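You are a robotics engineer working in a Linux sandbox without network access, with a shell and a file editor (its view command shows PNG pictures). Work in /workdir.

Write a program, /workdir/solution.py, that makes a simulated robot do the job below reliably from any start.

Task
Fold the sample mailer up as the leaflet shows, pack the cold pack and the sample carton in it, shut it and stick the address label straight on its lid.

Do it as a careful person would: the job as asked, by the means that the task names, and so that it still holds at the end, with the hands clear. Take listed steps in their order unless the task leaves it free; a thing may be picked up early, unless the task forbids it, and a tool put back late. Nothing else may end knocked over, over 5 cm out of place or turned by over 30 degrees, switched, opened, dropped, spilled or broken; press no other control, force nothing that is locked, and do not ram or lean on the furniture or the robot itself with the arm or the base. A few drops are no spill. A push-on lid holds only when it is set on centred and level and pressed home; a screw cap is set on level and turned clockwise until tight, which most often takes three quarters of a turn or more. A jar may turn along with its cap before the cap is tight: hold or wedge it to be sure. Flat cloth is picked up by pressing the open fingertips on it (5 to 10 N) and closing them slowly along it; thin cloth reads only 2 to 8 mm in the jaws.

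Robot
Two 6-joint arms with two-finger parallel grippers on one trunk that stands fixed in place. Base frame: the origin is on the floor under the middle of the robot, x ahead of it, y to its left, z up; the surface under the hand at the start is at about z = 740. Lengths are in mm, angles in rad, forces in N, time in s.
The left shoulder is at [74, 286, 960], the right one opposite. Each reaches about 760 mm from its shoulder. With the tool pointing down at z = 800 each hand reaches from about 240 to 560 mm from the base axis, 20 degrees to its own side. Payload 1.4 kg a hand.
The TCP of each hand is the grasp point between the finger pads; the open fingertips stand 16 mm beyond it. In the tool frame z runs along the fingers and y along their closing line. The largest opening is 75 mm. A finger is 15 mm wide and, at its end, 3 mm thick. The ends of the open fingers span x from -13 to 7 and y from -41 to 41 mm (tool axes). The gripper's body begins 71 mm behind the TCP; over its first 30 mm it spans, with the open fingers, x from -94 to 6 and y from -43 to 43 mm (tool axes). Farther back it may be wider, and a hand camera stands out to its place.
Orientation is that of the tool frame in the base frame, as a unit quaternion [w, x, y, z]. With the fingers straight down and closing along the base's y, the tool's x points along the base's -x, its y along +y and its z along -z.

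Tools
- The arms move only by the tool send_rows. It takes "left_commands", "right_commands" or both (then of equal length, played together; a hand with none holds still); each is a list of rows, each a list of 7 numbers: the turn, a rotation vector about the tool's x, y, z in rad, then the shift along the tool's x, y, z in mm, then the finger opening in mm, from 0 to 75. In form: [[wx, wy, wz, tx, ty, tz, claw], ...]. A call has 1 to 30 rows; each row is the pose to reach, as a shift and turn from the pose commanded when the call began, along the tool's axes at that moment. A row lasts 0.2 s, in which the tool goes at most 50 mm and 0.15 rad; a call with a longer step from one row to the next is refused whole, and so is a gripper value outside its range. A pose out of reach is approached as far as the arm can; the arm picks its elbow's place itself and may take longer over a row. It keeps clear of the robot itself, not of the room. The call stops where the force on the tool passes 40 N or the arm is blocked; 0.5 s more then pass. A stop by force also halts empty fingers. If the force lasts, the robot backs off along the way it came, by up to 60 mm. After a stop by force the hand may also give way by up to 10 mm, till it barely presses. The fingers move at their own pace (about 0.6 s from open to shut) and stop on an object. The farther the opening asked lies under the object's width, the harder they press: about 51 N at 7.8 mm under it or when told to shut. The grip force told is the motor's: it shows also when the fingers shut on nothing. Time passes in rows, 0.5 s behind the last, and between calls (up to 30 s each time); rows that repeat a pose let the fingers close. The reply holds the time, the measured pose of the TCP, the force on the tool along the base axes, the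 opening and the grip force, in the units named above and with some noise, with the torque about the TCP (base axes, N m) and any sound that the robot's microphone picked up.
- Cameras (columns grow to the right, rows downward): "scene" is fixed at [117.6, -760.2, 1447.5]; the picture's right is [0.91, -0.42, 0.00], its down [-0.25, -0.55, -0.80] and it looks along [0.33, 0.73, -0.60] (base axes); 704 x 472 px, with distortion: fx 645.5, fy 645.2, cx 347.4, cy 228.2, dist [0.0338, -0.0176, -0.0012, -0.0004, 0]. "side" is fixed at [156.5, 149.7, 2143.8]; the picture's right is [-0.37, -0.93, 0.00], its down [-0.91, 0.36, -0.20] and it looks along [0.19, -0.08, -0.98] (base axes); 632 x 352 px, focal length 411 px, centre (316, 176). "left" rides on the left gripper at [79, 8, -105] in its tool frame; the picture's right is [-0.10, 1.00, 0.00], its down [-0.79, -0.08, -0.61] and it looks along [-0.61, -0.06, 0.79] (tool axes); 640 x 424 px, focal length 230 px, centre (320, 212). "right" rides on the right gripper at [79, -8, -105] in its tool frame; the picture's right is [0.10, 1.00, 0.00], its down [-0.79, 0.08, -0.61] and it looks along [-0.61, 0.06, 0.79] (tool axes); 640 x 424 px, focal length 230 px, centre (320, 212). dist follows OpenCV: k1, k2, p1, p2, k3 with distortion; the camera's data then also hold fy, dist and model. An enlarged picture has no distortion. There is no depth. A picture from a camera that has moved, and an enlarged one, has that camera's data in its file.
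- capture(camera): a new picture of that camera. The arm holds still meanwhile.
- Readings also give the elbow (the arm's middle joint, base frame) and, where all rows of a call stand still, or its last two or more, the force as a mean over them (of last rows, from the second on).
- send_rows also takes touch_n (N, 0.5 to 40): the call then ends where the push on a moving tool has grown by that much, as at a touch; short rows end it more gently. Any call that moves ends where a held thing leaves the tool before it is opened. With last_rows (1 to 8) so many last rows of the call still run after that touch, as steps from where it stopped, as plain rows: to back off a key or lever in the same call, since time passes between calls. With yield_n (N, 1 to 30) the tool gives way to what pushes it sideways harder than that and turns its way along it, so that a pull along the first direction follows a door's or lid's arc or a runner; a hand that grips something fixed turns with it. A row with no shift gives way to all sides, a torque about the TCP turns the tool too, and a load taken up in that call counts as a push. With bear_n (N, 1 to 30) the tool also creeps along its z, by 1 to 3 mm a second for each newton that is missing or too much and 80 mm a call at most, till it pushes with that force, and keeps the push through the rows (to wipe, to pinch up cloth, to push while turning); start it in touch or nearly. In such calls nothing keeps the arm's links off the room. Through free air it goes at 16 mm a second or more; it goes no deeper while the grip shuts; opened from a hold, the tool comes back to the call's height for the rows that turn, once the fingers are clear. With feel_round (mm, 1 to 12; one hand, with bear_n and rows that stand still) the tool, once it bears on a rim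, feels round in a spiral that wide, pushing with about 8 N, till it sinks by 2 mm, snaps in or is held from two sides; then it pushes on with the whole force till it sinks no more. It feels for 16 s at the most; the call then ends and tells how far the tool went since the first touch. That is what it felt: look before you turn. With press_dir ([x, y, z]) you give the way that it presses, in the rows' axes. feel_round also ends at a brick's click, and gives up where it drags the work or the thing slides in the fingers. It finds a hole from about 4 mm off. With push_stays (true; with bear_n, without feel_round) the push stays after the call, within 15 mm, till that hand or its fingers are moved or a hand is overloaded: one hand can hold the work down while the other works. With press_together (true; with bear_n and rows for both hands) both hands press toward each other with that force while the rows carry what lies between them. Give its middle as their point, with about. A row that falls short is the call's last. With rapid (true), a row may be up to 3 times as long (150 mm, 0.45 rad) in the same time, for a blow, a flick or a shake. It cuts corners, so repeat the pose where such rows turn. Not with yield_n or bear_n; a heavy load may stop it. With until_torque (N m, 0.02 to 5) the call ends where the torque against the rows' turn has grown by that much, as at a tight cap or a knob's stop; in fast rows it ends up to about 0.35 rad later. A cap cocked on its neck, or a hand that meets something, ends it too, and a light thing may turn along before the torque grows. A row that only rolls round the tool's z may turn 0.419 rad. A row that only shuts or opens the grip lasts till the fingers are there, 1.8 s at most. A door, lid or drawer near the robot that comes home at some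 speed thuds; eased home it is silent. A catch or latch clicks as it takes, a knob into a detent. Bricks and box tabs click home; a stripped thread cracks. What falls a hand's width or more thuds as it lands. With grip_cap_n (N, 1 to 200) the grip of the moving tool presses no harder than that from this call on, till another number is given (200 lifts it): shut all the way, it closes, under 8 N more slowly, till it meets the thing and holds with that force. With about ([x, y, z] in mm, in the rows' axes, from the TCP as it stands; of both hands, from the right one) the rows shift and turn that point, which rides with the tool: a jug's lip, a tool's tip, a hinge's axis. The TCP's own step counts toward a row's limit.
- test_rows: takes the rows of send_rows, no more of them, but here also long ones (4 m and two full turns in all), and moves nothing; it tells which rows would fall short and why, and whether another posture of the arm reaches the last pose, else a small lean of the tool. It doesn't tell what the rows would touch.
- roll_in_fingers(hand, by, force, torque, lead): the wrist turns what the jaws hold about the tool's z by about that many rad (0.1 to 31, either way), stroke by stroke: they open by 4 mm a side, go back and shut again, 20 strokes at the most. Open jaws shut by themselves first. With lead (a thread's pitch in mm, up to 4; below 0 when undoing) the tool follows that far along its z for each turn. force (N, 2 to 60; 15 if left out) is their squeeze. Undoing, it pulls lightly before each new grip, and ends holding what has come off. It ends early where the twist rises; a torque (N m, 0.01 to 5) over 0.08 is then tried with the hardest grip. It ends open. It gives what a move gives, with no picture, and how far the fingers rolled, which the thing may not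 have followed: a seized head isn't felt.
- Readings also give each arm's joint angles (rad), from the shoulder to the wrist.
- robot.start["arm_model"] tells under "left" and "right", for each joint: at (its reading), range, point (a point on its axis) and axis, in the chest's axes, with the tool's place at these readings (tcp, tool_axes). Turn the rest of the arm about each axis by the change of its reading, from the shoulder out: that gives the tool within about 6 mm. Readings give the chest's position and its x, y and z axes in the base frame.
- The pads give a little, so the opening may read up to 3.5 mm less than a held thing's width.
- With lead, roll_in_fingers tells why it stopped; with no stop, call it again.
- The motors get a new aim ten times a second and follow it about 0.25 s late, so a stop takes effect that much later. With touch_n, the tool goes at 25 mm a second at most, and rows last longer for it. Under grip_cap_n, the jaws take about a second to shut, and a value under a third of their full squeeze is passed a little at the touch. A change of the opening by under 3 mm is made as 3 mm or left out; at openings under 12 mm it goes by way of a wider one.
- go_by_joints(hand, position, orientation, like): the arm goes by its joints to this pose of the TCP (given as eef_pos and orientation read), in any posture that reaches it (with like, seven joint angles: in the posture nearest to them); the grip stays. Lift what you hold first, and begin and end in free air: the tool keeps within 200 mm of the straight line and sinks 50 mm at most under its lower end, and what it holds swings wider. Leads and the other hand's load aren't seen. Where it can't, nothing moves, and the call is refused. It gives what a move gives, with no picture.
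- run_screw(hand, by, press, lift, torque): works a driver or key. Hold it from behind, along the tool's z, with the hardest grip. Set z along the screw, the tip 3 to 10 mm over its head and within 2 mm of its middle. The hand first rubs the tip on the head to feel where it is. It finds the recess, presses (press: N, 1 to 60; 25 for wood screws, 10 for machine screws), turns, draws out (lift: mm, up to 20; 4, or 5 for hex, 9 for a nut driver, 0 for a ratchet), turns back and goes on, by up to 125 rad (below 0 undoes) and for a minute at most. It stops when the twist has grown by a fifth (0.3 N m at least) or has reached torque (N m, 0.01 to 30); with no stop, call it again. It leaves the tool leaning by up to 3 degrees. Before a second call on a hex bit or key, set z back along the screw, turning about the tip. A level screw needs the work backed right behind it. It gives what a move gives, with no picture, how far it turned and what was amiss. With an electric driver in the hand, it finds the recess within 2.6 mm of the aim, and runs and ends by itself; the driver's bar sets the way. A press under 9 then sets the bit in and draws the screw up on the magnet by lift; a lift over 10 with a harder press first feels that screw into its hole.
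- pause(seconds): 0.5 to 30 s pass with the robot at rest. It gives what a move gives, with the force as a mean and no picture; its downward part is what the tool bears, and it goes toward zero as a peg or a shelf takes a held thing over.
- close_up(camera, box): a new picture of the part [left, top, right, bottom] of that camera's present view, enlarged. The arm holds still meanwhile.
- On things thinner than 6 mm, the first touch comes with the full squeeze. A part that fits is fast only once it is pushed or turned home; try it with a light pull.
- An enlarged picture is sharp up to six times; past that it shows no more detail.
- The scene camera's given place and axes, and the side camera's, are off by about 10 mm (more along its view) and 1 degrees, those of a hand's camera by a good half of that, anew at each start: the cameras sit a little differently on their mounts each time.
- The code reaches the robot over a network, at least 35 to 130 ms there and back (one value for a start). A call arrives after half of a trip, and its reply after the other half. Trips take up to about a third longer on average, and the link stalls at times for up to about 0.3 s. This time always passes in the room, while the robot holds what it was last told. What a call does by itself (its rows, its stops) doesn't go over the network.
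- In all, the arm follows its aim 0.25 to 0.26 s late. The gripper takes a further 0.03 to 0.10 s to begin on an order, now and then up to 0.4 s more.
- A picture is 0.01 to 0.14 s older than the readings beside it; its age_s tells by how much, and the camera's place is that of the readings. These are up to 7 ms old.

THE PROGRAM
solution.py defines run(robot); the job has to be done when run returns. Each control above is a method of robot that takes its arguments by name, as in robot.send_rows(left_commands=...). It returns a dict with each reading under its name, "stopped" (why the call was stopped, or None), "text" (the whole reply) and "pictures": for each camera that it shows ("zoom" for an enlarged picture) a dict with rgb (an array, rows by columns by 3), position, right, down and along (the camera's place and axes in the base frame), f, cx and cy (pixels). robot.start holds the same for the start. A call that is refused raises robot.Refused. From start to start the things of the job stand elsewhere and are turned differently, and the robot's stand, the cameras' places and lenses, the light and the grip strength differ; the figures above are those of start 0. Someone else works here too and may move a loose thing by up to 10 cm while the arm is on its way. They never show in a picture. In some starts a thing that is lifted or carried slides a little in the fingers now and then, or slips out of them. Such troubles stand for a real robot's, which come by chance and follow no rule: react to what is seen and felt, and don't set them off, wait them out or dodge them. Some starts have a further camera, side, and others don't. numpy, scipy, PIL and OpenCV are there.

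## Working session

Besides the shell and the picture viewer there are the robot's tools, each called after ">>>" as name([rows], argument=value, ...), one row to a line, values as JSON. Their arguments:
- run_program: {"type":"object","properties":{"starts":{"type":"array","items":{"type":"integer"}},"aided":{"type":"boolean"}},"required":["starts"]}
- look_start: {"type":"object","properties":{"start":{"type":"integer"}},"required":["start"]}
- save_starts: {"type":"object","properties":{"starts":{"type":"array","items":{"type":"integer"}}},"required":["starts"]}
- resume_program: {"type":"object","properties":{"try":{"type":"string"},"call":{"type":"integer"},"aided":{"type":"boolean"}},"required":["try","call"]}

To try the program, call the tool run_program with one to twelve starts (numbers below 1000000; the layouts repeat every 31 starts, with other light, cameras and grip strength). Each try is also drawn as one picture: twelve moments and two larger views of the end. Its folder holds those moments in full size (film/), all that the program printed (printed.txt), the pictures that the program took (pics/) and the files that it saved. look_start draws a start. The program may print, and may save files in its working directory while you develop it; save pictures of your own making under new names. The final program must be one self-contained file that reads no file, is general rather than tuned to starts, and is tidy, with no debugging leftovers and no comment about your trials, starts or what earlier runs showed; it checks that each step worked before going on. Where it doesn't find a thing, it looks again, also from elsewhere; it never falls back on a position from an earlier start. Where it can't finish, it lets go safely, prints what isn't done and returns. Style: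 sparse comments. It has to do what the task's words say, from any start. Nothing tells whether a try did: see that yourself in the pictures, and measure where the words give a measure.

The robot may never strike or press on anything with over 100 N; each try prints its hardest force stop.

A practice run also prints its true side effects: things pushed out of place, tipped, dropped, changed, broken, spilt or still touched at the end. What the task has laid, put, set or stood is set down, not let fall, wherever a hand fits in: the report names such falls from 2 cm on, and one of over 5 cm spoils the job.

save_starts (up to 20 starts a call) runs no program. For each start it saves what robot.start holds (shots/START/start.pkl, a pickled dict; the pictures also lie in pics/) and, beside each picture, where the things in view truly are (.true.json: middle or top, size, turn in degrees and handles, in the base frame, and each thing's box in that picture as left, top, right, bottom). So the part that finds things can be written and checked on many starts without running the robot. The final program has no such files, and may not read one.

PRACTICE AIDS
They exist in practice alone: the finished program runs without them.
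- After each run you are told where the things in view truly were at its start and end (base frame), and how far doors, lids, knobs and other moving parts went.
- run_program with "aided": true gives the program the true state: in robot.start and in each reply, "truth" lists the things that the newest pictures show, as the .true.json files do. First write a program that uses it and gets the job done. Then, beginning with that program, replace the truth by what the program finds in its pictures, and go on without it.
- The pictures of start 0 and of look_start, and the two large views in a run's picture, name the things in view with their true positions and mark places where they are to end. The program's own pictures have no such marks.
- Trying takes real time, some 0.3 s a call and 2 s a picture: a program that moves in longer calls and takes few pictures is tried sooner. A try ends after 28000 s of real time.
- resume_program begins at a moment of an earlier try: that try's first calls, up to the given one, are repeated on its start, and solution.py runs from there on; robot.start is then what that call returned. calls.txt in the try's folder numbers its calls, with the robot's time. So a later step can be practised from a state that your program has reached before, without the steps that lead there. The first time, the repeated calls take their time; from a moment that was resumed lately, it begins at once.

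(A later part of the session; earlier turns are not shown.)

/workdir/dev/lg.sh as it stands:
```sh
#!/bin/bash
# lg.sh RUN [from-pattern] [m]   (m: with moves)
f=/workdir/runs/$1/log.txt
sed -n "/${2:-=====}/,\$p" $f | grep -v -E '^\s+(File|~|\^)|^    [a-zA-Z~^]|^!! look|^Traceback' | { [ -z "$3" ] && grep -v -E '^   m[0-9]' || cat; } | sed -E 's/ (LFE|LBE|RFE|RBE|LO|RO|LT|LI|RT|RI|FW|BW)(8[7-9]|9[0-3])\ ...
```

>>> run_program(starts=[21,3,15,9], aided=true)

```text
start 21: the program ran to its end; ended at 1142 s after 603 calls; force stops 0; side effects: parcel cold is still touched; picture: runs/093_start21/film.png
truly, at the start (base frame, mm): sample mailer middle [446.0, 135.0, 741.0], turned 27.0 degrees; cold pack middle [619.0, 505.0, 749.0], turned 152.0 degrees; sample mailer inside top [444.0, 139.0, 743.0], turned 27.0 degrees; sample carton middle [576.0, 372.0, 749.0], turned -179.0 degrees; address label middle [447.0, -219.0, 816.0], turned -126.0 degrees; sample mailer left inner wall middle [277.0, 49.0, 741.0], turned to -0.0 degrees (shut 90.0, open 0.0); sample mailer left wall top middle [308.0, 65.0, 741.0], turned to -0.0 degrees (shut 90.0, open 0.0); sample mailer left front ear middle [387.0, 5.0, 741.0], turned to -0.0 degrees (shut 90.0, open 0.0); sample mailer left outer wall middle [339.0, 81.0, 741.0], turned to -0.0 degrees (shut 90.0, open 0.0); sample mailer left back ear middle [306.0, 164.0, 741.0], turned to 0.0 degrees (shut 90.0, open 0.0); sample mailer front wall middle [487.0, 55.0, 741.0], turned to 0.0 degrees (shut 90.0, open 0.0); sample mailer tuck flap middle [325.0, 371.0, 741.0], turned to -0.0 degrees (shut 90.0, open 0.0); sample mailer left lid wing middle [274.0, 250.0, 741.0], turned to 0.0 degrees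 (shut 90.0, open 0.0); sample mailer back wall middle [404.0, 216.0, 741.0], turned to -0.0 degrees (shut 90.0, open 0.0); label feeder middle [496.0, -255.0, 777.0], turned -126.0 degrees; sample mailer lid middle [364.0, 295.0, 741.0], turned to -0.0 degrees (shut 90.0, open 0.0)
truly, at the end (base frame, mm): sample mailer middle [340.0, -30.0, 741.0], turned -38.0 degrees; cold pack middle [391.0, 107.0, 843.0], turned -168.0 degrees; sample mailer inside top [342.0, -27.0, 743.0], turned -38.0 degrees; sample carton middle [360.0, 516.0, 749.0], turned -148.0 degrees; address label middle [447.0, -219.0, 816.0], turned -126.0 degrees; sample mailer left lid wing middle [296.0, 77.0, 863.0], turned to 1.4 degrees (shut 90.0, open 0.0); sample mailer lid middle [375.0, 15.0, 862.0], turned to 1.3 degrees (shut 90.0, open 0.0); sample mailer back wall middle [376.0, 16.0, 773.0], turned to 90.1 degrees (shut 90.0, open 0.0); sample mailer tuck flap middle [374.0, 13.0, 947.0], turned to 0.0 degrees (shut 90.0, open 0.0); sample mailer left back ear middle [293.0, 48.0, 772.0], turned to 89.5 degrees (shut 90.0, open 0.0); sample mailer left wall top middle [273.0, 23.0, 805.0], turned to 89.0 degrees (shut 90.0, open 0.0); sample mailer left inner wall middle [276.0, 20.0, 774.0], turned to 90.3 degrees (shut 90.0, open 0.0); sample mailer left outer wall middle [270.0, 25.0, 773.0], turned to 89.6 degrees (shut 90.0, open 0.0); sample mailer right lid wing middle [454.0, -48.0, 863.0], turned to -0.0 degrees (shut 90.0, open 0.0); sample mailer left front ear middle [253.0, -3.0, 772.0], turned to 89.5 degrees (shut 90.0, open 0.0); sample mailer right back ear middle [427.0, -58.0, 772.0], turned to 89.5 degrees (shut 90.0, open 0.0)
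truly, parts that move: sample mailer left inner wall turns from 90 (shut) to 0 (open) degrees: -0 at the start, -0 to 110.3 on the way, 90.3 at the end; sample mailer left wall top turns from 90 (shut) to 0 (open) degrees: -0 at the start, -0 to 93.9 on the way, 89 at the end; sample mailer left front ear turns from 90 (shut) to 0 (open) degrees: -0 at the start, -0 to 172 on the way, 89.5 at the end; sample mailer left outer wall turns from 90 (shut) to 0 (open) degrees: -0 at the start, -7.7 to 90.6 on the way, 89.6 at the end; sample mailer left back ear turns from 90 (shut) to 0 (open) degrees: 0 at the start, -37.7 to 172 on the way, 89.5 at the end; sample mailer front wall turns from 90 (shut) to 0 (open) degrees: 0 at the start, 0 to 90.7 on the way, 89.9 at the end; sample mailer tuck flap turns from 90 (shut) to 0 (open) degrees: -0 at the start, -0 to -0 on the way, 0 at the end; sample mailer left lid wing turns from 90 (shut) to 0 (open) degrees: 0 at the start, -0.1 to 1.5 on the way, 1.4 at the end
[522] stop in roll_side<roll_sides stopped in row 6 (right hand): the held thing left the tool; the commanded pose is now the measured one
ENDED in 6 packing: Trouble('the mailer does not lie as expected') calls 603 pics 188 2071s

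start 3: the program ran to its end; ended at 1352 s after 747 calls; force stops 0; side effects: none; picture: runs/093_start3/film.png
truly, at the start (base frame, mm): sample mailer middle [540.0, -55.0, 741.0], turned 63.0 degrees; cold pack middle [505.0, 376.0, 749.0], turned 177.0 degrees; sample mailer inside top [537.0, -53.0, 743.0], turned 63.0 degrees; sample carton middle [487.0, 210.0, 749.0], turned 154.0 degrees; address label middle [432.0, -361.0, 816.0], turned -118.0 degrees; sample mailer tuck flap middle [304.0, 63.0, 741.0], turned to -0.0 degrees (shut 90.0, open 0.0); sample mailer right lid wing middle [424.0, 115.0, 741.0], turned to 0.0 degrees (shut 90.0, open 0.0); sample mailer lid middle [380.0, 25.0, 741.0], turned to -0.0 degrees (shut 90.0, open 0.0); sample mailer left lid wing middle [334.0, -64.0, 741.0], turned to 0.0 degrees (shut 90.0, open 0.0); sample mailer left back ear middle [411.0, -115.0, 741.0], turned to 0.0 degrees (shut 90.0, open 0.0); sample mailer right back ear middle [510.0, 84.0, 741.0], turned to 0.0 degrees (shut 90.0, open 0.0); sample mailer back wall middle [459.0, -15.0, 741.0], turned to -0.0 degrees (shut 90.0, open 0.0); sample mailer left wall top middle [471.0, -194.0, 741.0], turned to 0.0 degrees (shut 90.0, open 0.0); sample mailer left inner wall middle [456.0, -224.0, 741.0], turned to 0.0 degrees (shut 90.0, open 0.0); sample mailer left outer wall middle [487.0, -162.0, 741.0], turned to -0.0 degrees (shut 90.0, open 0.0); sample mailer right outer wall middle [594.0, 52.0, 741.0], turned to -0.0 degrees (shut 90.0, open 0.0)
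truly, at the end (base frame, mm): sample mailer middle [350.0, 77.0, 815.0], turned -45.0 degrees; cold pack middle [512.0, 405.0, 749.0], turned 160.0 degrees; sample mailer inside top [351.0, 77.0, 811.0], turned -45.0 degrees; sample carton middle [371.0, 426.0, 749.0], turned 176.0 degrees; address label middle [432.0, -361.0, 816.0], turned -118.0 degrees; sample mailer right front ear middle [437.0, 43.0, 838.0], turned to 89.5 degrees (shut 90.0, open 0.0); sample mailer tuck flap middle [483.0, 210.0, 742.0], turned to 1.1 degrees (shut 90.0, open 0.0); sample mailer front wall middle [383.0, 109.0, 863.0], turned to 90.0 degrees (shut 90.0, open 0.0); sample mailer right outer wall middle [435.0, 36.0, 806.0], turned to 89.6 degrees (shut 90.0, open 0.0); sample mailer right inner wall middle [430.0, 41.0, 806.0], turned to 86.9 degrees (shut 90.0, open 0.0); sample mailer right back ear middle [425.0, 31.0, 776.0], turned to 89.5 degrees (shut 90.0, open 0.0); sample mailer left lid wing middle [353.0, 221.0, 742.0], turned to 0.2 degrees (shut 90.0, open 0.0); sample mailer right wall top middle [453.0, 59.0, 798.0], turned to 92.4 degrees (shut 90.0, open 0.0); sample mailer left front ear middle [317.0, 164.0, 838.0], turned to 89.5 degrees (shut 90.0, open 0.0); sample mailer back wall middle [361.0, 87.0, 750.0], turned to 90.4 degrees (shut 90.0, open 0.0); sample mailer lid middle [423.0, 149.0, 742.0], turned to 14.7 degrees (shut 90.0, open 0.0)
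truly, parts that move: sample mailer tuck flap turns from 90 (shut) to 0 (open) degrees: -0 at the start, -0 to 1.1 on the way, 1.1 at the end; sample mailer right lid wing turns from 90 (shut) to 0 (open) degrees: 0 at the start, -4.6 to 0.3 on the way, 0.3 at the end; sample mailer lid turns from 90 (shut) to 0 (open) degrees: -0 at the start, -0.3 to 20.6 on the way, 14.7 at the end; sample mailer left lid wing turns from 90 (shut) to 0 (open) degrees: 0 at the start, 0 to 2.3 on the way, 0.2 at the end; sample mailer left back ear turns from 90 (shut) to 0 (open) degrees: 0 at the start, -36.4 to 172 on the way, 89.5 at the end; sample mailer right back ear turns from 90 (shut) to 0 (open) degrees: 0 at the start, -38.6 to 172 on the way, 89.5 at the end; sample mailer back wall turns from 90 (shut) to 0 (open) degrees: -0 at the start, -2.2 to 150.5 on the way, 90.4 at the end; sample mailer left wall top turns from 90 (shut) to 0 (open) degrees: 0 at the start, 0 to 91 on the way, 88.6 at the end
[470] failed stand_back_left gaps 60.1 2.3 FW89 BW79 LFE95 LBE90 LO-3 LT5 LI5 RFE96 RBE97 RO3 RT-2 RI-3
[672] shove ['the right forearm leant on something, up to 6 N']
[673] settle ['the right forearm leant on something, up to 6 N']
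[675] settle ['the right forearm leant on something, up to 5 N']
[676] shove ['the right forearm leant on something, up to 5 N']
[682] shove ['the right forearm leant on something, up to 4 N']
[683] shove ['the right forearm leant on something, up to 5 N']
[693] pull_to_site ['the right forearm leant on something, up to 4 N']
ENDED in 6 packing: Trouble('the mailer does not lie as expected') calls 747 pics 238 2472s

start 15: the program ran to its end; ended at 437 s after 222 calls; force stops 1, the hardest at 40 N; side effects: none; picture: runs/093_start15/film.png
truly, at the start (base frame, mm): sample mailer middle [431.0, 145.0, 741.0], turned 57.0 degrees; cold pack middle [545.0, 401.0, 749.0], turned -125.0 degrees; sample mailer inside top [427.0, 147.0, 743.0], turned 57.0 degrees; sample carton middle [315.0, 576.0, 749.0], turned 92.0 degrees; address label middle [417.0, -281.0, 816.0], turned -84.0 degrees; sample mailer left inner wall middle [329.0, -14.0, 741.0], turned to 0.0 degrees (shut 90.0, open 0.0); sample mailer left wall top middle [347.0, 15.0, 741.0], turned to 0.0 degrees (shut 90.0, open 0.0); sample mailer left back ear middle [296.0, 99.0, 741.0], turned to 0.0 degrees (shut 90.0, open 0.0); sample mailer left outer wall middle [366.0, 44.0, 741.0], turned to -0.0 degrees (shut 90.0, open 0.0); sample mailer lid middle [280.0, 242.0, 741.0], turned to -0.0 degrees (shut 90.0, open 0.0); sample mailer left lid wing middle [225.0, 158.0, 741.0], turned to 0.0 degrees (shut 90.0, open 0.0); sample mailer tuck flap middle [208.0, 288.0, 741.0], turned to -0.0 degrees (shut 90.0, open 0.0); sample mailer right lid wing middle [333.0, 327.0, 741.0], turned to 0.0 degrees (shut 90.0, open 0.0); sample mailer back wall middle [355.0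, 194.0, 741.0], turned to -0.0 degrees (shut 90.0, open 0.0); sample mailer left front ear middle [446.0, 3.0, 741.0], turned to -0.0 degrees (shut 90.0, open 0.0); sample mailer right back ear middle [416.0, 287.0, 741.0], turned to 0.0 degrees (shut 90.0, open 0.0)
truly, at the end (base frame, mm): sample mailer middle [347.0, -5.0, 741.0], turned -92.0 degrees; cold pack middle [566.0, 456.0, 749.0], turned -120.0 degrees; sample mailer inside top [351.0, -5.0, 743.0], turned -92.0 degrees; sample carton middle [315.0, 576.0, 749.0], turned 92.0 degrees; address label middle [417.0, -281.0, 816.0], turned -84.0 degrees; sample mailer left front ear middle [268.0, 110.0, 759.0], turned to 0.0 degrees (shut 90.0, open 0.0); sample mailer front wall middle [263.0, -1.0, 760.0], turned to 35.5 degrees (shut 90.0, open 0.0); sample mailer left outer wall middle [352.0, 115.0, 742.0], turned to 0.0 degrees (shut 90.0, open 0.0); sample mailer left wall top middle [353.0, 150.0, 742.0], turned to 1.3 degrees (shut 90.0, open 0.0); sample mailer left inner wall middle [355.0, 184.0, 743.0], turned to 0.3 degrees (shut 90.0, open 0.0); sample mailer left back ear middle [423.0, 102.0, 770.0], turned to 19.6 degrees (shut 90.0, open 0.0); sample mailer right front ear middle [259.0, -112.0, 759.0], turned to 0.2 degrees (shut 90.0, open 0.0); sample mailer back wall middle [426.0, -8.0, 766.0], turned to 50.0 degrees (shut 90.0, open 0.0); sample mailer left lid wing middle [487.0, 90.0, 835.0], turned to 1.3 degrees (shut 90.0, open 0.0); sample mailer right outer wall middle [342.0, -125.0, 742.0], turned to 0.8 degrees (shut 90.0, open 0.0); sample mailer lid middle [483.0, -10.0, 834.0], turned to 0.7 degrees (shut 90.0, open 0.0)
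truly, parts that move: sample mailer left inner wall turns from 90 (shut) to 0 (open) degrees: 0 at the start, 0 to 0.3 on the way, 0.3 at the end; sample mailer left wall top turns from 90 (shut) to 0 (open) degrees: 0 at the start, 0 to 3.3 on the way, 1.3 at the end; sample mailer left back ear turns from 90 (shut) to 0 (open) degrees: 0 at the start, 0 to 39.7 on the way, 19.6 at the end; sample mailer left outer wall turns from 90 (shut) to 0 (open) degrees: -0 at the start, -4.9 to 1.5 on the way, 0 at the end; sample mailer lid turns from 90 (shut) to 0 (open) degrees: -0 at the start, -1 to 0.7 on the way, 0.7 at the end; sample mailer left lid wing turns from 90 (shut) to 0 (open) degrees: 0 at the start, 0 to 1.3 on the way, 1.3 at the end; sample mailer tuck flap turns from 90 (shut) to 0 (open) degrees: -0 at the start, -0 to -0 on the way, 0 at the end; sample mailer right lid wing turns from 90 (shut) to 0 (open) degrees: 0 at the start, 0 to 0.5 on the way, 0.5 at the end
[203] stop in raise_back<raise_walls stopped in row 7 (right hand): the force on the tool passed its limit at 40 N (the readings are from after the
[219] take_front ["left hand : row 12 (row 12: the arm would meet the robot's body; short by 15.0 mm and 0.035 rad)"]
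[221] take_front ["left hand : row 1 (row 1: the arm would meet the robot's body; short by 5.0 mm and 0.035 rad)"]
ENDED in 3 raising the front and back walls: Trouble('the left hand was stopped on its way') calls 222 pics 64 627s

start 9: the program ran to its end; ended at 416 s after 221 calls; force stops 0; side effects: parcel left back ear is still touched; picture: runs/093_start9/film.png
truly, at the start (base frame, mm): sample mailer middle [426.0, 170.0, 741.0], turned 2.0 degrees; cold pack middle [593.0, 321.0, 749.0], turned 45.0 degrees; sample mailer inside top [426.0, 174.0, 743.0], turned 2.0 degrees; sample carton middle [472.0, 583.0, 749.0], turned 51.0 degrees; address label middle [582.0, -142.0, 816.0], turned -130.0 degrees; sample mailer left lid wing middle [318.0, 346.0, 741.0], turned to 0.0 degrees (shut 90.0, open 0.0); sample mailer left front ear middle [319.0, 76.0, 741.0], turned to -0.0 degrees (shut 90.0, open 0.0); sample mailer left back ear middle [311.0, 255.0, 741.0], turned to 0.0 degrees (shut 90.0, open 0.0); sample mailer lid middle [418.0, 349.0, 741.0], turned to -0.0 degrees (shut 90.0, open 0.0); sample mailer back wall middle [422.0, 261.0, 741.0], turned to -0.0 degrees (shut 90.0, open 0.0); sample mailer left outer wall middle [306.0, 165.0, 741.0], turned to -0.0 degrees (shut 90.0, open 0.0); sample mailer left wall top middle [271.0, 164.0, 741.0], turned to -0.0 degrees (shut 90.0, open 0.0); sample mailer front wall middle [430.0, 80.0, 741.0], turned to 0.0 degrees (shut 90.0, open 0.0); sample mailer left inner wall middle [237.0, 162.0, 741.0], turned to -0.0 degrees (shut 90.0, open 0.0); sample mailer tuck flap middle [415.0, 435.0, 741.0], turned to -0.0 degrees (shut 90.0, open 0.0); sample mailer right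 lid wing middle [519.0, 354.0, 741.0], turned to 0.0 degrees (shut 90.0, open 0.0)
truly, at the end (base frame, mm): sample mailer middle [402.0, 14.0, 774.0], turned -93.0 degrees; cold pack middle [609.0, 438.0, 749.0], turned 57.0 degrees; sample mailer inside top [406.0, 14.0, 775.0], turned -93.0 degrees; sample carton middle [472.0, 583.0, 749.0], turned 51.0 degrees; address label middle [583.0, -142.0, 815.0], turned -130.0 degrees; sample mailer left back ear middle [495.0, 114.0, 763.0], turned to 44.9 degrees (shut 90.0, open 0.0); sample mailer left lid wing middle [586.0, 104.0, 755.0], turned to 0.0 degrees (shut 90.0, open 0.0); sample mailer left outer wall middle [408.0, 130.0, 746.0], turned to 10.2 degrees (shut 90.0, open 0.0); sample mailer left wall top middle [409.0, 165.0, 743.0], turned to 3.5 degrees (shut 90.0, open 0.0); sample mailer back wall middle [492.0, 9.0, 774.0], turned to 2.8 degrees (shut 90.0, open 0.0); sample mailer left inner wall middle [411.0, 199.0, 742.0], turned to 2.4 degrees (shut 90.0, open 0.0); sample mailer lid middle [580.0, 7.0, 783.0], turned to 6.5 degrees (shut 90.0, open 0.0); sample mailer right front ear middle [311.0, -84.0, 819.0], turned to 0.7 degrees (shut 90.0, open 0.0); sample mailer left front ear middle [322.0, 129.0, 759.0], turned to 3.5 degrees (shut 90.0, open 0.0); sample mailer right outer wall middle [396.0, -101.0, 808.0], turned to 0.7 degrees (shut 90.0, open 0.0); sample mailer front wall middle [315.0, 22.0, 789.0], turned to 26.4 degrees (shut 90.0, open 0.0)
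truly, parts that move: sample mailer left lid wing turns from 90 (shut) to 0 (open) degrees: 0 at the start, 0 to 0 on the way, 0 at the end; sample mailer left front ear turns from 90 (shut) to 0 (open) degrees: -0 at the start, -0 to 3.6 on the way, 3.5 at the end; sample mailer left back ear turns from 90 (shut) to 0 (open) degrees: 0 at the start, 0 to 45 on the way, 44.9 at the end; sample mailer lid turns from 90 (shut) to 0 (open) degrees: -0 at the start, -0.2 to 6.7 on the way, 6.5 at the end; sample mailer back wall turns from 90 (shut) to 0 (open) degrees: -0 at the start, -0.2 to 4.5 on the way, 2.8 at the end; sample mailer left outer wall turns from 90 (shut) to 0 (open) degrees: -0 at the start, -0 to 10.2 on the way, 10.2 at the end; sample mailer left wall top turns from 90 (shut) to 0 (open) degrees: -0 at the start, -0 to 3.6 on the way, 3.5 at the end; sample mailer front wall turns from 90 (shut) to 0 (open) degrees: 0 at the start, 0 to 75.5 on the way, 26.4 at the end

ENDED in 3 raising the front and back walls: Trouble('the mailer does not lie as expected') calls 221 pics 70 559s
```

```bash
cd /workdir; dev/lg.sh 093_start21 '===== 1' | sed -E 's/ dq.*//' | grep -v -E 'lies_still.*moved \(-?0\.. -?0\.. |locate_blank|^> push'; dev/lg.sh 093_start3 '===== 5' | sed -E 's/ dq.*//' | grep -v -E 'lies_still.*moved \(-?0\.. -?0\.. '
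```

```text
===== 1 choosing where to work
sites (440 60 -80.0) (440 60 -80.0) (425 90 -80.0) (418 170 -90.0) (425 130 -80.0) (380 200 -90.0) (388 140 -77.0)
CK 2 call 48 pics 23
===== 2 laying the blank out
> place_blank 48
> slide 48 cold pack
 sight 53 find cold pack (559 492 -27.2) true (557 492 153.3) z749 tilt 0
 cold pack by [-62.8 -9.8] now (559 492 -27.2)
> slide 53 sample carton
 sight 59 find sample carton (359 517 32.5) true (361 519 -147.7) z749 tilt 0
 sample carton by [-214.9 142.6] now (359 517 -147.5)
 (443 58 5.2) true [440.0, 54.0, 742.0]
 (486 11 -19.2) true [480.0, 6.0, 742.0]
 (416 148 -61.8) true [414.0, 145.0, 742.0]
 (432 117 -68.4) true [428.0, 113.0, 742.0]
 (436 116 -70.3) true [433.0, 111.0, 742.0]
 (439 116 -71.4) true [436.0, 111.0, 742.0]
 (441 114 -72.7) true [438.0, 110.0, 742.0]
 (442 111 -73.2) true [438.0, 107.0, 742.0]
 (436 78 -77.1) true [432.0, 73.0, 742.0]
 sight 199 find cold pack (561 489 -28.0) true (557 492 153.3) z749 tilt 0
 sight 201 find sample carton (359 517 32.0) true (361 519 -147.7) z749 tilt 0
misfit 1.45 sights 24
calibrated True (434 74 -77.3) vs true (-0.3 2.3 -0.1)
CK 3 call 216 pics 45
===== 3 raising the front and back walls
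 look 228 raise_walls share 0.73 moved (-0.3 -0.8 0.1) err (-0.7 -0.6 0.2) |
> take_ear 232
 look 241 take_ear share 0.69 moved (0.6 0.4 -0.0) err (-0.0 -0.2 0.2) | LBE14
 look 254 shove share 0.89 moved (2.4 4.0 0.0) err (0.3 0.1 0.3) | LBE31
> crease_front 255
 look 269 crease_front share 0.90 moved (1.1 3.3 0.0) err (0.1 0.6 0.3) | FW36 LBE32
> lever_back 269
 look 280 lever_back share 0.72 moved (-1.5 -1.5 0.9) err (0.1 0.3 0.1) | FW36 BW14 LBE19
> raise_back 280
 look 297 release_back share 0.86 moved (-0.1 1.0 -1.2) err (-0.6 0.0 0.0) | LBE11
> crease_back 297
> take_front_left 297
 look 315 shove share 0.84 moved (18.1 7.5 0.2) err (-0.3 0.2 0.1) | BW54 LBE11
 look 326 shove share 0.89 moved (3.7 0.9 -1.3) err (0.1 -0.0 -0.0) | BW54 LBE11
 look 333 pull_to_site share 0.89 moved (5.0 10.2 1.2) err (0.7 0.0 0.2) | FW52 LBE11
 look 358 release_back share 0.84 moved (-0.9 -0.6 0.2) err (-0.5 -0.4 0.1) | FW51 LBE-16 RBE-21
> take_front_left 358
 look 371 raise_walls share 0.77 moved (7.7 0.9 0.4) err (0.2 -0.4 -0.0) | BW86 LBE-16
CK 4 call 371 pics 103
===== 4 folding the ears in
 look 382 shove share 0.79 moved (0.3 3.4 0.5) err (0.0 -0.5 -0.3) | BW85 LBE-16
> fold_ear_right_back 383
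 look 397 fold_ear share 0.81 moved (-1.7 1.1 0.6) err (-1.2 -0.3 -0.0) | BW72 LBE-16
> fold_ear_right_front 397
 look 411 fold_ear share 0.82 moved (0.5 0.3 0.0) err (-0.8 -0.0 0.0) | BW72 LBE-16 RFE96 | off RFE-5
> take_front_right 411
 look 421 fold_ears share 0.83 moved (-0.6 -0.1 0.3) err (-0.9 -1.0 0.0) | BW72 RFE96
 look 432 shove share 0.76 moved (-0.2 5.7 -1.1) err (-0.8 -0.2 0.2) | BW73 RFE96
> fold_ear_left_back 433
 look 447 fold_ear share 0.76 moved (0.2 0.5 -0.2) err (-1.0 -0.3 0.2) | BW67 LBE96 RFE96
> fold_ear_left_front 447
 look 461 fold_ear share 0.80 moved (0.1 0.3 0.0) err (-0.9 -0.2 0.2) | BW67 LFE97 LBE96 RFE96 | off LFE-5
CK 5 call 461 pics 131
===== 5 rolling the side walls in
> roll_side_left 461
> stand_back_left 461
 look 471 stand_back share 0.80 moved (-0.1 0.7 -0.2) err (-1.1 -0.1 0.2) | BW83 LFE97 RFE96
 look 479 roll_side share 0.69 moved (0.8 -2.2 0.9) err (-0.8 -0.4 0.1) | BW84 LFE97 LO11 LT6 LI5 RFE96
> seat_tabs 486 left
 [488] seat_tabs ['heard: click, click'] click, click
 gaps 8.6 2.2
 look 495 roll_sides share 0.83 moved (0.2 0.6 -0.2) err (-0.8 -0.3 0.2) | LT82 LI99 RFE96
 look 506 shove share 0.81 moved (0.3 -1.8 1.3) err (-0.5 -0.1 0.1) | LT82 LI99
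> roll_side_right 507
 look 515 roll_side share 0.67 moved (-0.4 -0.7 0.2) err (-1.5 0.0 0.3) | LT82 LI99 RFE96 RO11 RT6 RI5
!! stop in roll_side<roll_sides stopped in row 6 (right hand): the held thing left the tool; the commanded pose is now the measured one
> seat_tabs 524 right
 [526] seat_tabs ['heard: click, click'] click, click
 gaps 8.5 8.5
 look 537 shove share 0.78 moved (-0.6 -5.1 -0.9) err (0.0 -0.2 -0.0) | LT81 LI99
 look 545 roll_sides share 0.83 moved (0.5 0.3 0.1) err (-0.2 -0.2 0.2) | LT81 LI98 RT81 RI98
 look 570 roll_sides share 0.84 moved (-0.4 -0.2 0.1) err (-0.6 -0.7 0.1) |
CK 6 call 570 pics 170
===== 6 packing
 sight 573 find cold pack (559 489 -27.3) true (559 489 152.9) z749 tilt 0
 sight 578 pick cold pack (554 490 -27.3) true (559 489 152.9) z749 tilt 0
 look 588 lies_still le sc si share 0.01 moved (-5.6 -10.0 -17.8) err (-83.1 153.2 -57.1) |
 look 593 bring_over share 0.02 moved (-18.3 -29.7 8.5) err (-105.4 146.0 -30.8) |
 look 597 bring_over share 0.30 moved (100.5 -121.1 39.3) err (-71.5 0.1 -0.1) |
 look 602 bring_over share 0.11 moved (19.2 15.9 -8.1) err (-47.5 157.5 -47.5) | | off BW+5
<run_path>.Trouble: the mailer does not lie as expected

 snap end 603 (155.8 -75.8 39.3)
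ENDED in 6 packing: Trouble('the mailer does not lie as expected')
===== 5 rolling the side walls in
> roll_side_left 460
> stand_back_left 460
 look 470 stand_back share 0.85 moved (-0.1 0.5 -0.3) err (-0.1 0.2 0.2) | BW79 LFE96 RFE96 RBE96
!! failed stand_back_left gaps 60.1 2.3 BW79 LFE95 LO-3 LT5 LI5 RFE96 RBE97 RO3 RT-2 RI-3
> stand_back_left 470
 look 480 stand_back share 0.84 moved (0.0 0.3 -0.0) err (0.2 0.6 0.0) | BW82 LFE96 RFE96 RBE96
 look 488 roll_side share 0.76 moved (2.6 0.2 0.3) err (0.3 0.5 0.3) | BW82 LFE96 LO10 LT6 LI6 RFE96 RBE96
> seat_tabs 495 left
 [501] seat_tabs ['heard: click, click'] click, click
 gaps 8.5 2.3
 look 508 roll_sides share 0.79 moved (-1.2 -0.8 -0.5) err (-1.0 -1.1 -0.1) | LT81 LI100
 look 517 shove share 0.79 moved (-0.6 -2.1 0.7) err (-0.7 -0.9 -0.0) | LT81 LI100
> roll_side_right 518
 look 526 roll_side share 0.71 moved (-2.9 3.0 -0.3) err (-0.7 0.0 0.1) | LT81 LI99 RFE96 RO11 RT6 RI5
> seat_tabs 533 right
 [535] seat_tabs ['heard: click, click'] click, click
 gaps 8.4 8.6
 look 549 shove share 0.85 moved (-0.3 -0.5 0.6) err (-0.8 -0.7 0.2) | LT80 LI100
 look 556 roll_sides share 0.86 moved (1.1 1.2 0.0) err (-0.2 0.4 -0.0) | LT80 LI100 RT82 RI98
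 look 581 roll_sides share 0.88 moved (0.3 -0.4 0.1) err (-1.0 -0.7 -0.1) |
CK 6 call 581 pics 160
===== 6 packing
 sight 584 find cold pack (506 401 -19.5) true (506 401 159.9) z749 tilt 0
 sight 589 pick cold pack (499 403 -19.5) true (506 401 159.9) z749 tilt 0
 look 599 lies_still le sc si share 0.24 moved (16.1 4.7 -7.5) err (-115.3 -2.3 6.2) |
 look 604 bring_over share 0.19 moved (26.1 4.3 -8.5) err (-105.5 -0.3 5.1) |
 look 608 bring_over share 0.71 moved (128.3 -19.9 -13.6) err (-0.4 0.3 0.0) |
> put_down 610
 gaps 74.9 60.0
> take_front_left 612
 look 626 shove share 0.84 moved (0.0 2.8 -0.4) err (-0.6 -0.5 -0.1) |
 look 633 pull_to_site share 0.86 moved (0.9 -0.9 -0.1) err (-0.0 -0.3 0.0) |
 sight 636 find cold pack (507 406 -19.0) true (508 405 160.9) z749 tilt 0
 sight 641 pick cold pack (501 409 -19.0) true (508 405 160.9) z749 tilt 0
 look 649 lies_still le sc si share 0.00 moved (29.0 -22.7 16.1) err (1.9 111.5 -29.4) | LID16 | off LID-15
 look 654 bring_over share 0.04 moved (-5.3 -2.6 8.8) err (-7.8 150.1 -36.7) | LID16 | off LID-15
 look 658 bring_over share 0.69 moved (106.8 -101.9 45.5) err (-0.1 0.6 0.0) | LID16 | off LID-10
> put_down 660
 gaps 74.9 60.0
> take_front_right 662
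 [672] shove ['the right forearm leant on something, up to 6 N'] 
 [673] settle ['the right forearm leant on something, up to 6 N'] 
 [675] settle ['the right forearm leant on something, up to 5 N'] 
 [676] shove ['the right forearm leant on something, up to 5 N'] 
 look 681 shove share 0.61 moved (-9.1 0.7 2.2) err (-0.1 -0.2 0.4) | LID19 | off LID-9
 [682] shove ['the right forearm leant on something, up to 4 N'] 
 [683] shove ['the right forearm leant on something, up to 5 N'] 
 look 692 shove share 0.66 moved (-3.7 3.1 -1.0) err (-2.2 -0.2 -0.0) | LID21 | off LID-7
 [693] pull_to_site ['the right forearm leant on something, up to 4 N'] 
 look 699 pull_to_site share 0.87 moved (-18.0 -2.0 1.2) err (-0.8 -0.5 -0.0) | LID15
 sight 702 find cold pack (510 409 -19.2) true (511 409 160.9) z749 tilt 0
 sight 707 pick cold pack (506 412 -19.2) true (511 409 160.9) z749 tilt 0
 look 717 lies_still le sc si share 0.02 moved (35.4 -23.8 -1.9) err (23.5 79.9 -51.9) | LID17 LW2
 look 722 bring_over share 0.05 moved (-0.8 -32.9 -8.7) err (-7.4 101.5 -58.5) | LID17 LW2
 look 726 bring_over share 0.71 moved (81.0 -92.2 49.7) err (-0.0 1.0 0.2) | LID17 LW2
> put_down 728
 gaps 74.9 60.1
> take_front_right 730
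 look 735 lies_still ri sc si share 0.08 moved (15.0 69.9 -4.5) err (3.6 -5.4 -3.2) |
 look 739 take_front ri sc si share 0.07 moved (11.6 41.7 -5.6) err (0.8 -33.7 -4.3) | LID15
 look 742 take_front ri sc si share 0.23 moved (23.2 125.0 -16.9) err (10.6 49.8 -15.6) | LID15 | off FW-5
 look 746 take_front ri sc si share 0.11 moved (16.0 82.8 -8.5) err (4.3 7.4 -7.2) | LID15
<run_path>.Trouble: the mailer does not lie as expected

 snap end 747 (11.5 75.4 -1.3) LID15
ENDED in 6 packing: Trouble('the mailer does not lie as expected')
```

```bash
cd /workdir; ls; ls runs | tail -20; wc -l src/*.py
```

```text
dev
pics
runs
shots
solution.py
src
src_old
start0
tmp
088_start0
088_start1
088_start11
088_start12
088_start18
088_start20
088_start27
088_start3
088_start5
088_start8
089_start5
090_start5
091_start0
091_start5
092_start0
092_start5
093_start15
093_start21
093_start3
093_start9
   218 src/a_geom.py
   211 src/b_arm.py
   269 src/c_vis.py
   109 src/d_cal.py
    72 src/e_box.py
   161 src/e_fit.py
   140 src/f_room.py
    71 src/f_way.py
   283 src/g_bench.py
   261 src/h_setup.py
   347 src/i_fold.py
   134 src/j_pack.py
   114 src/k_shut.py
   130 src/l_label.py
    41 src/m_run.py
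  2561 total
```

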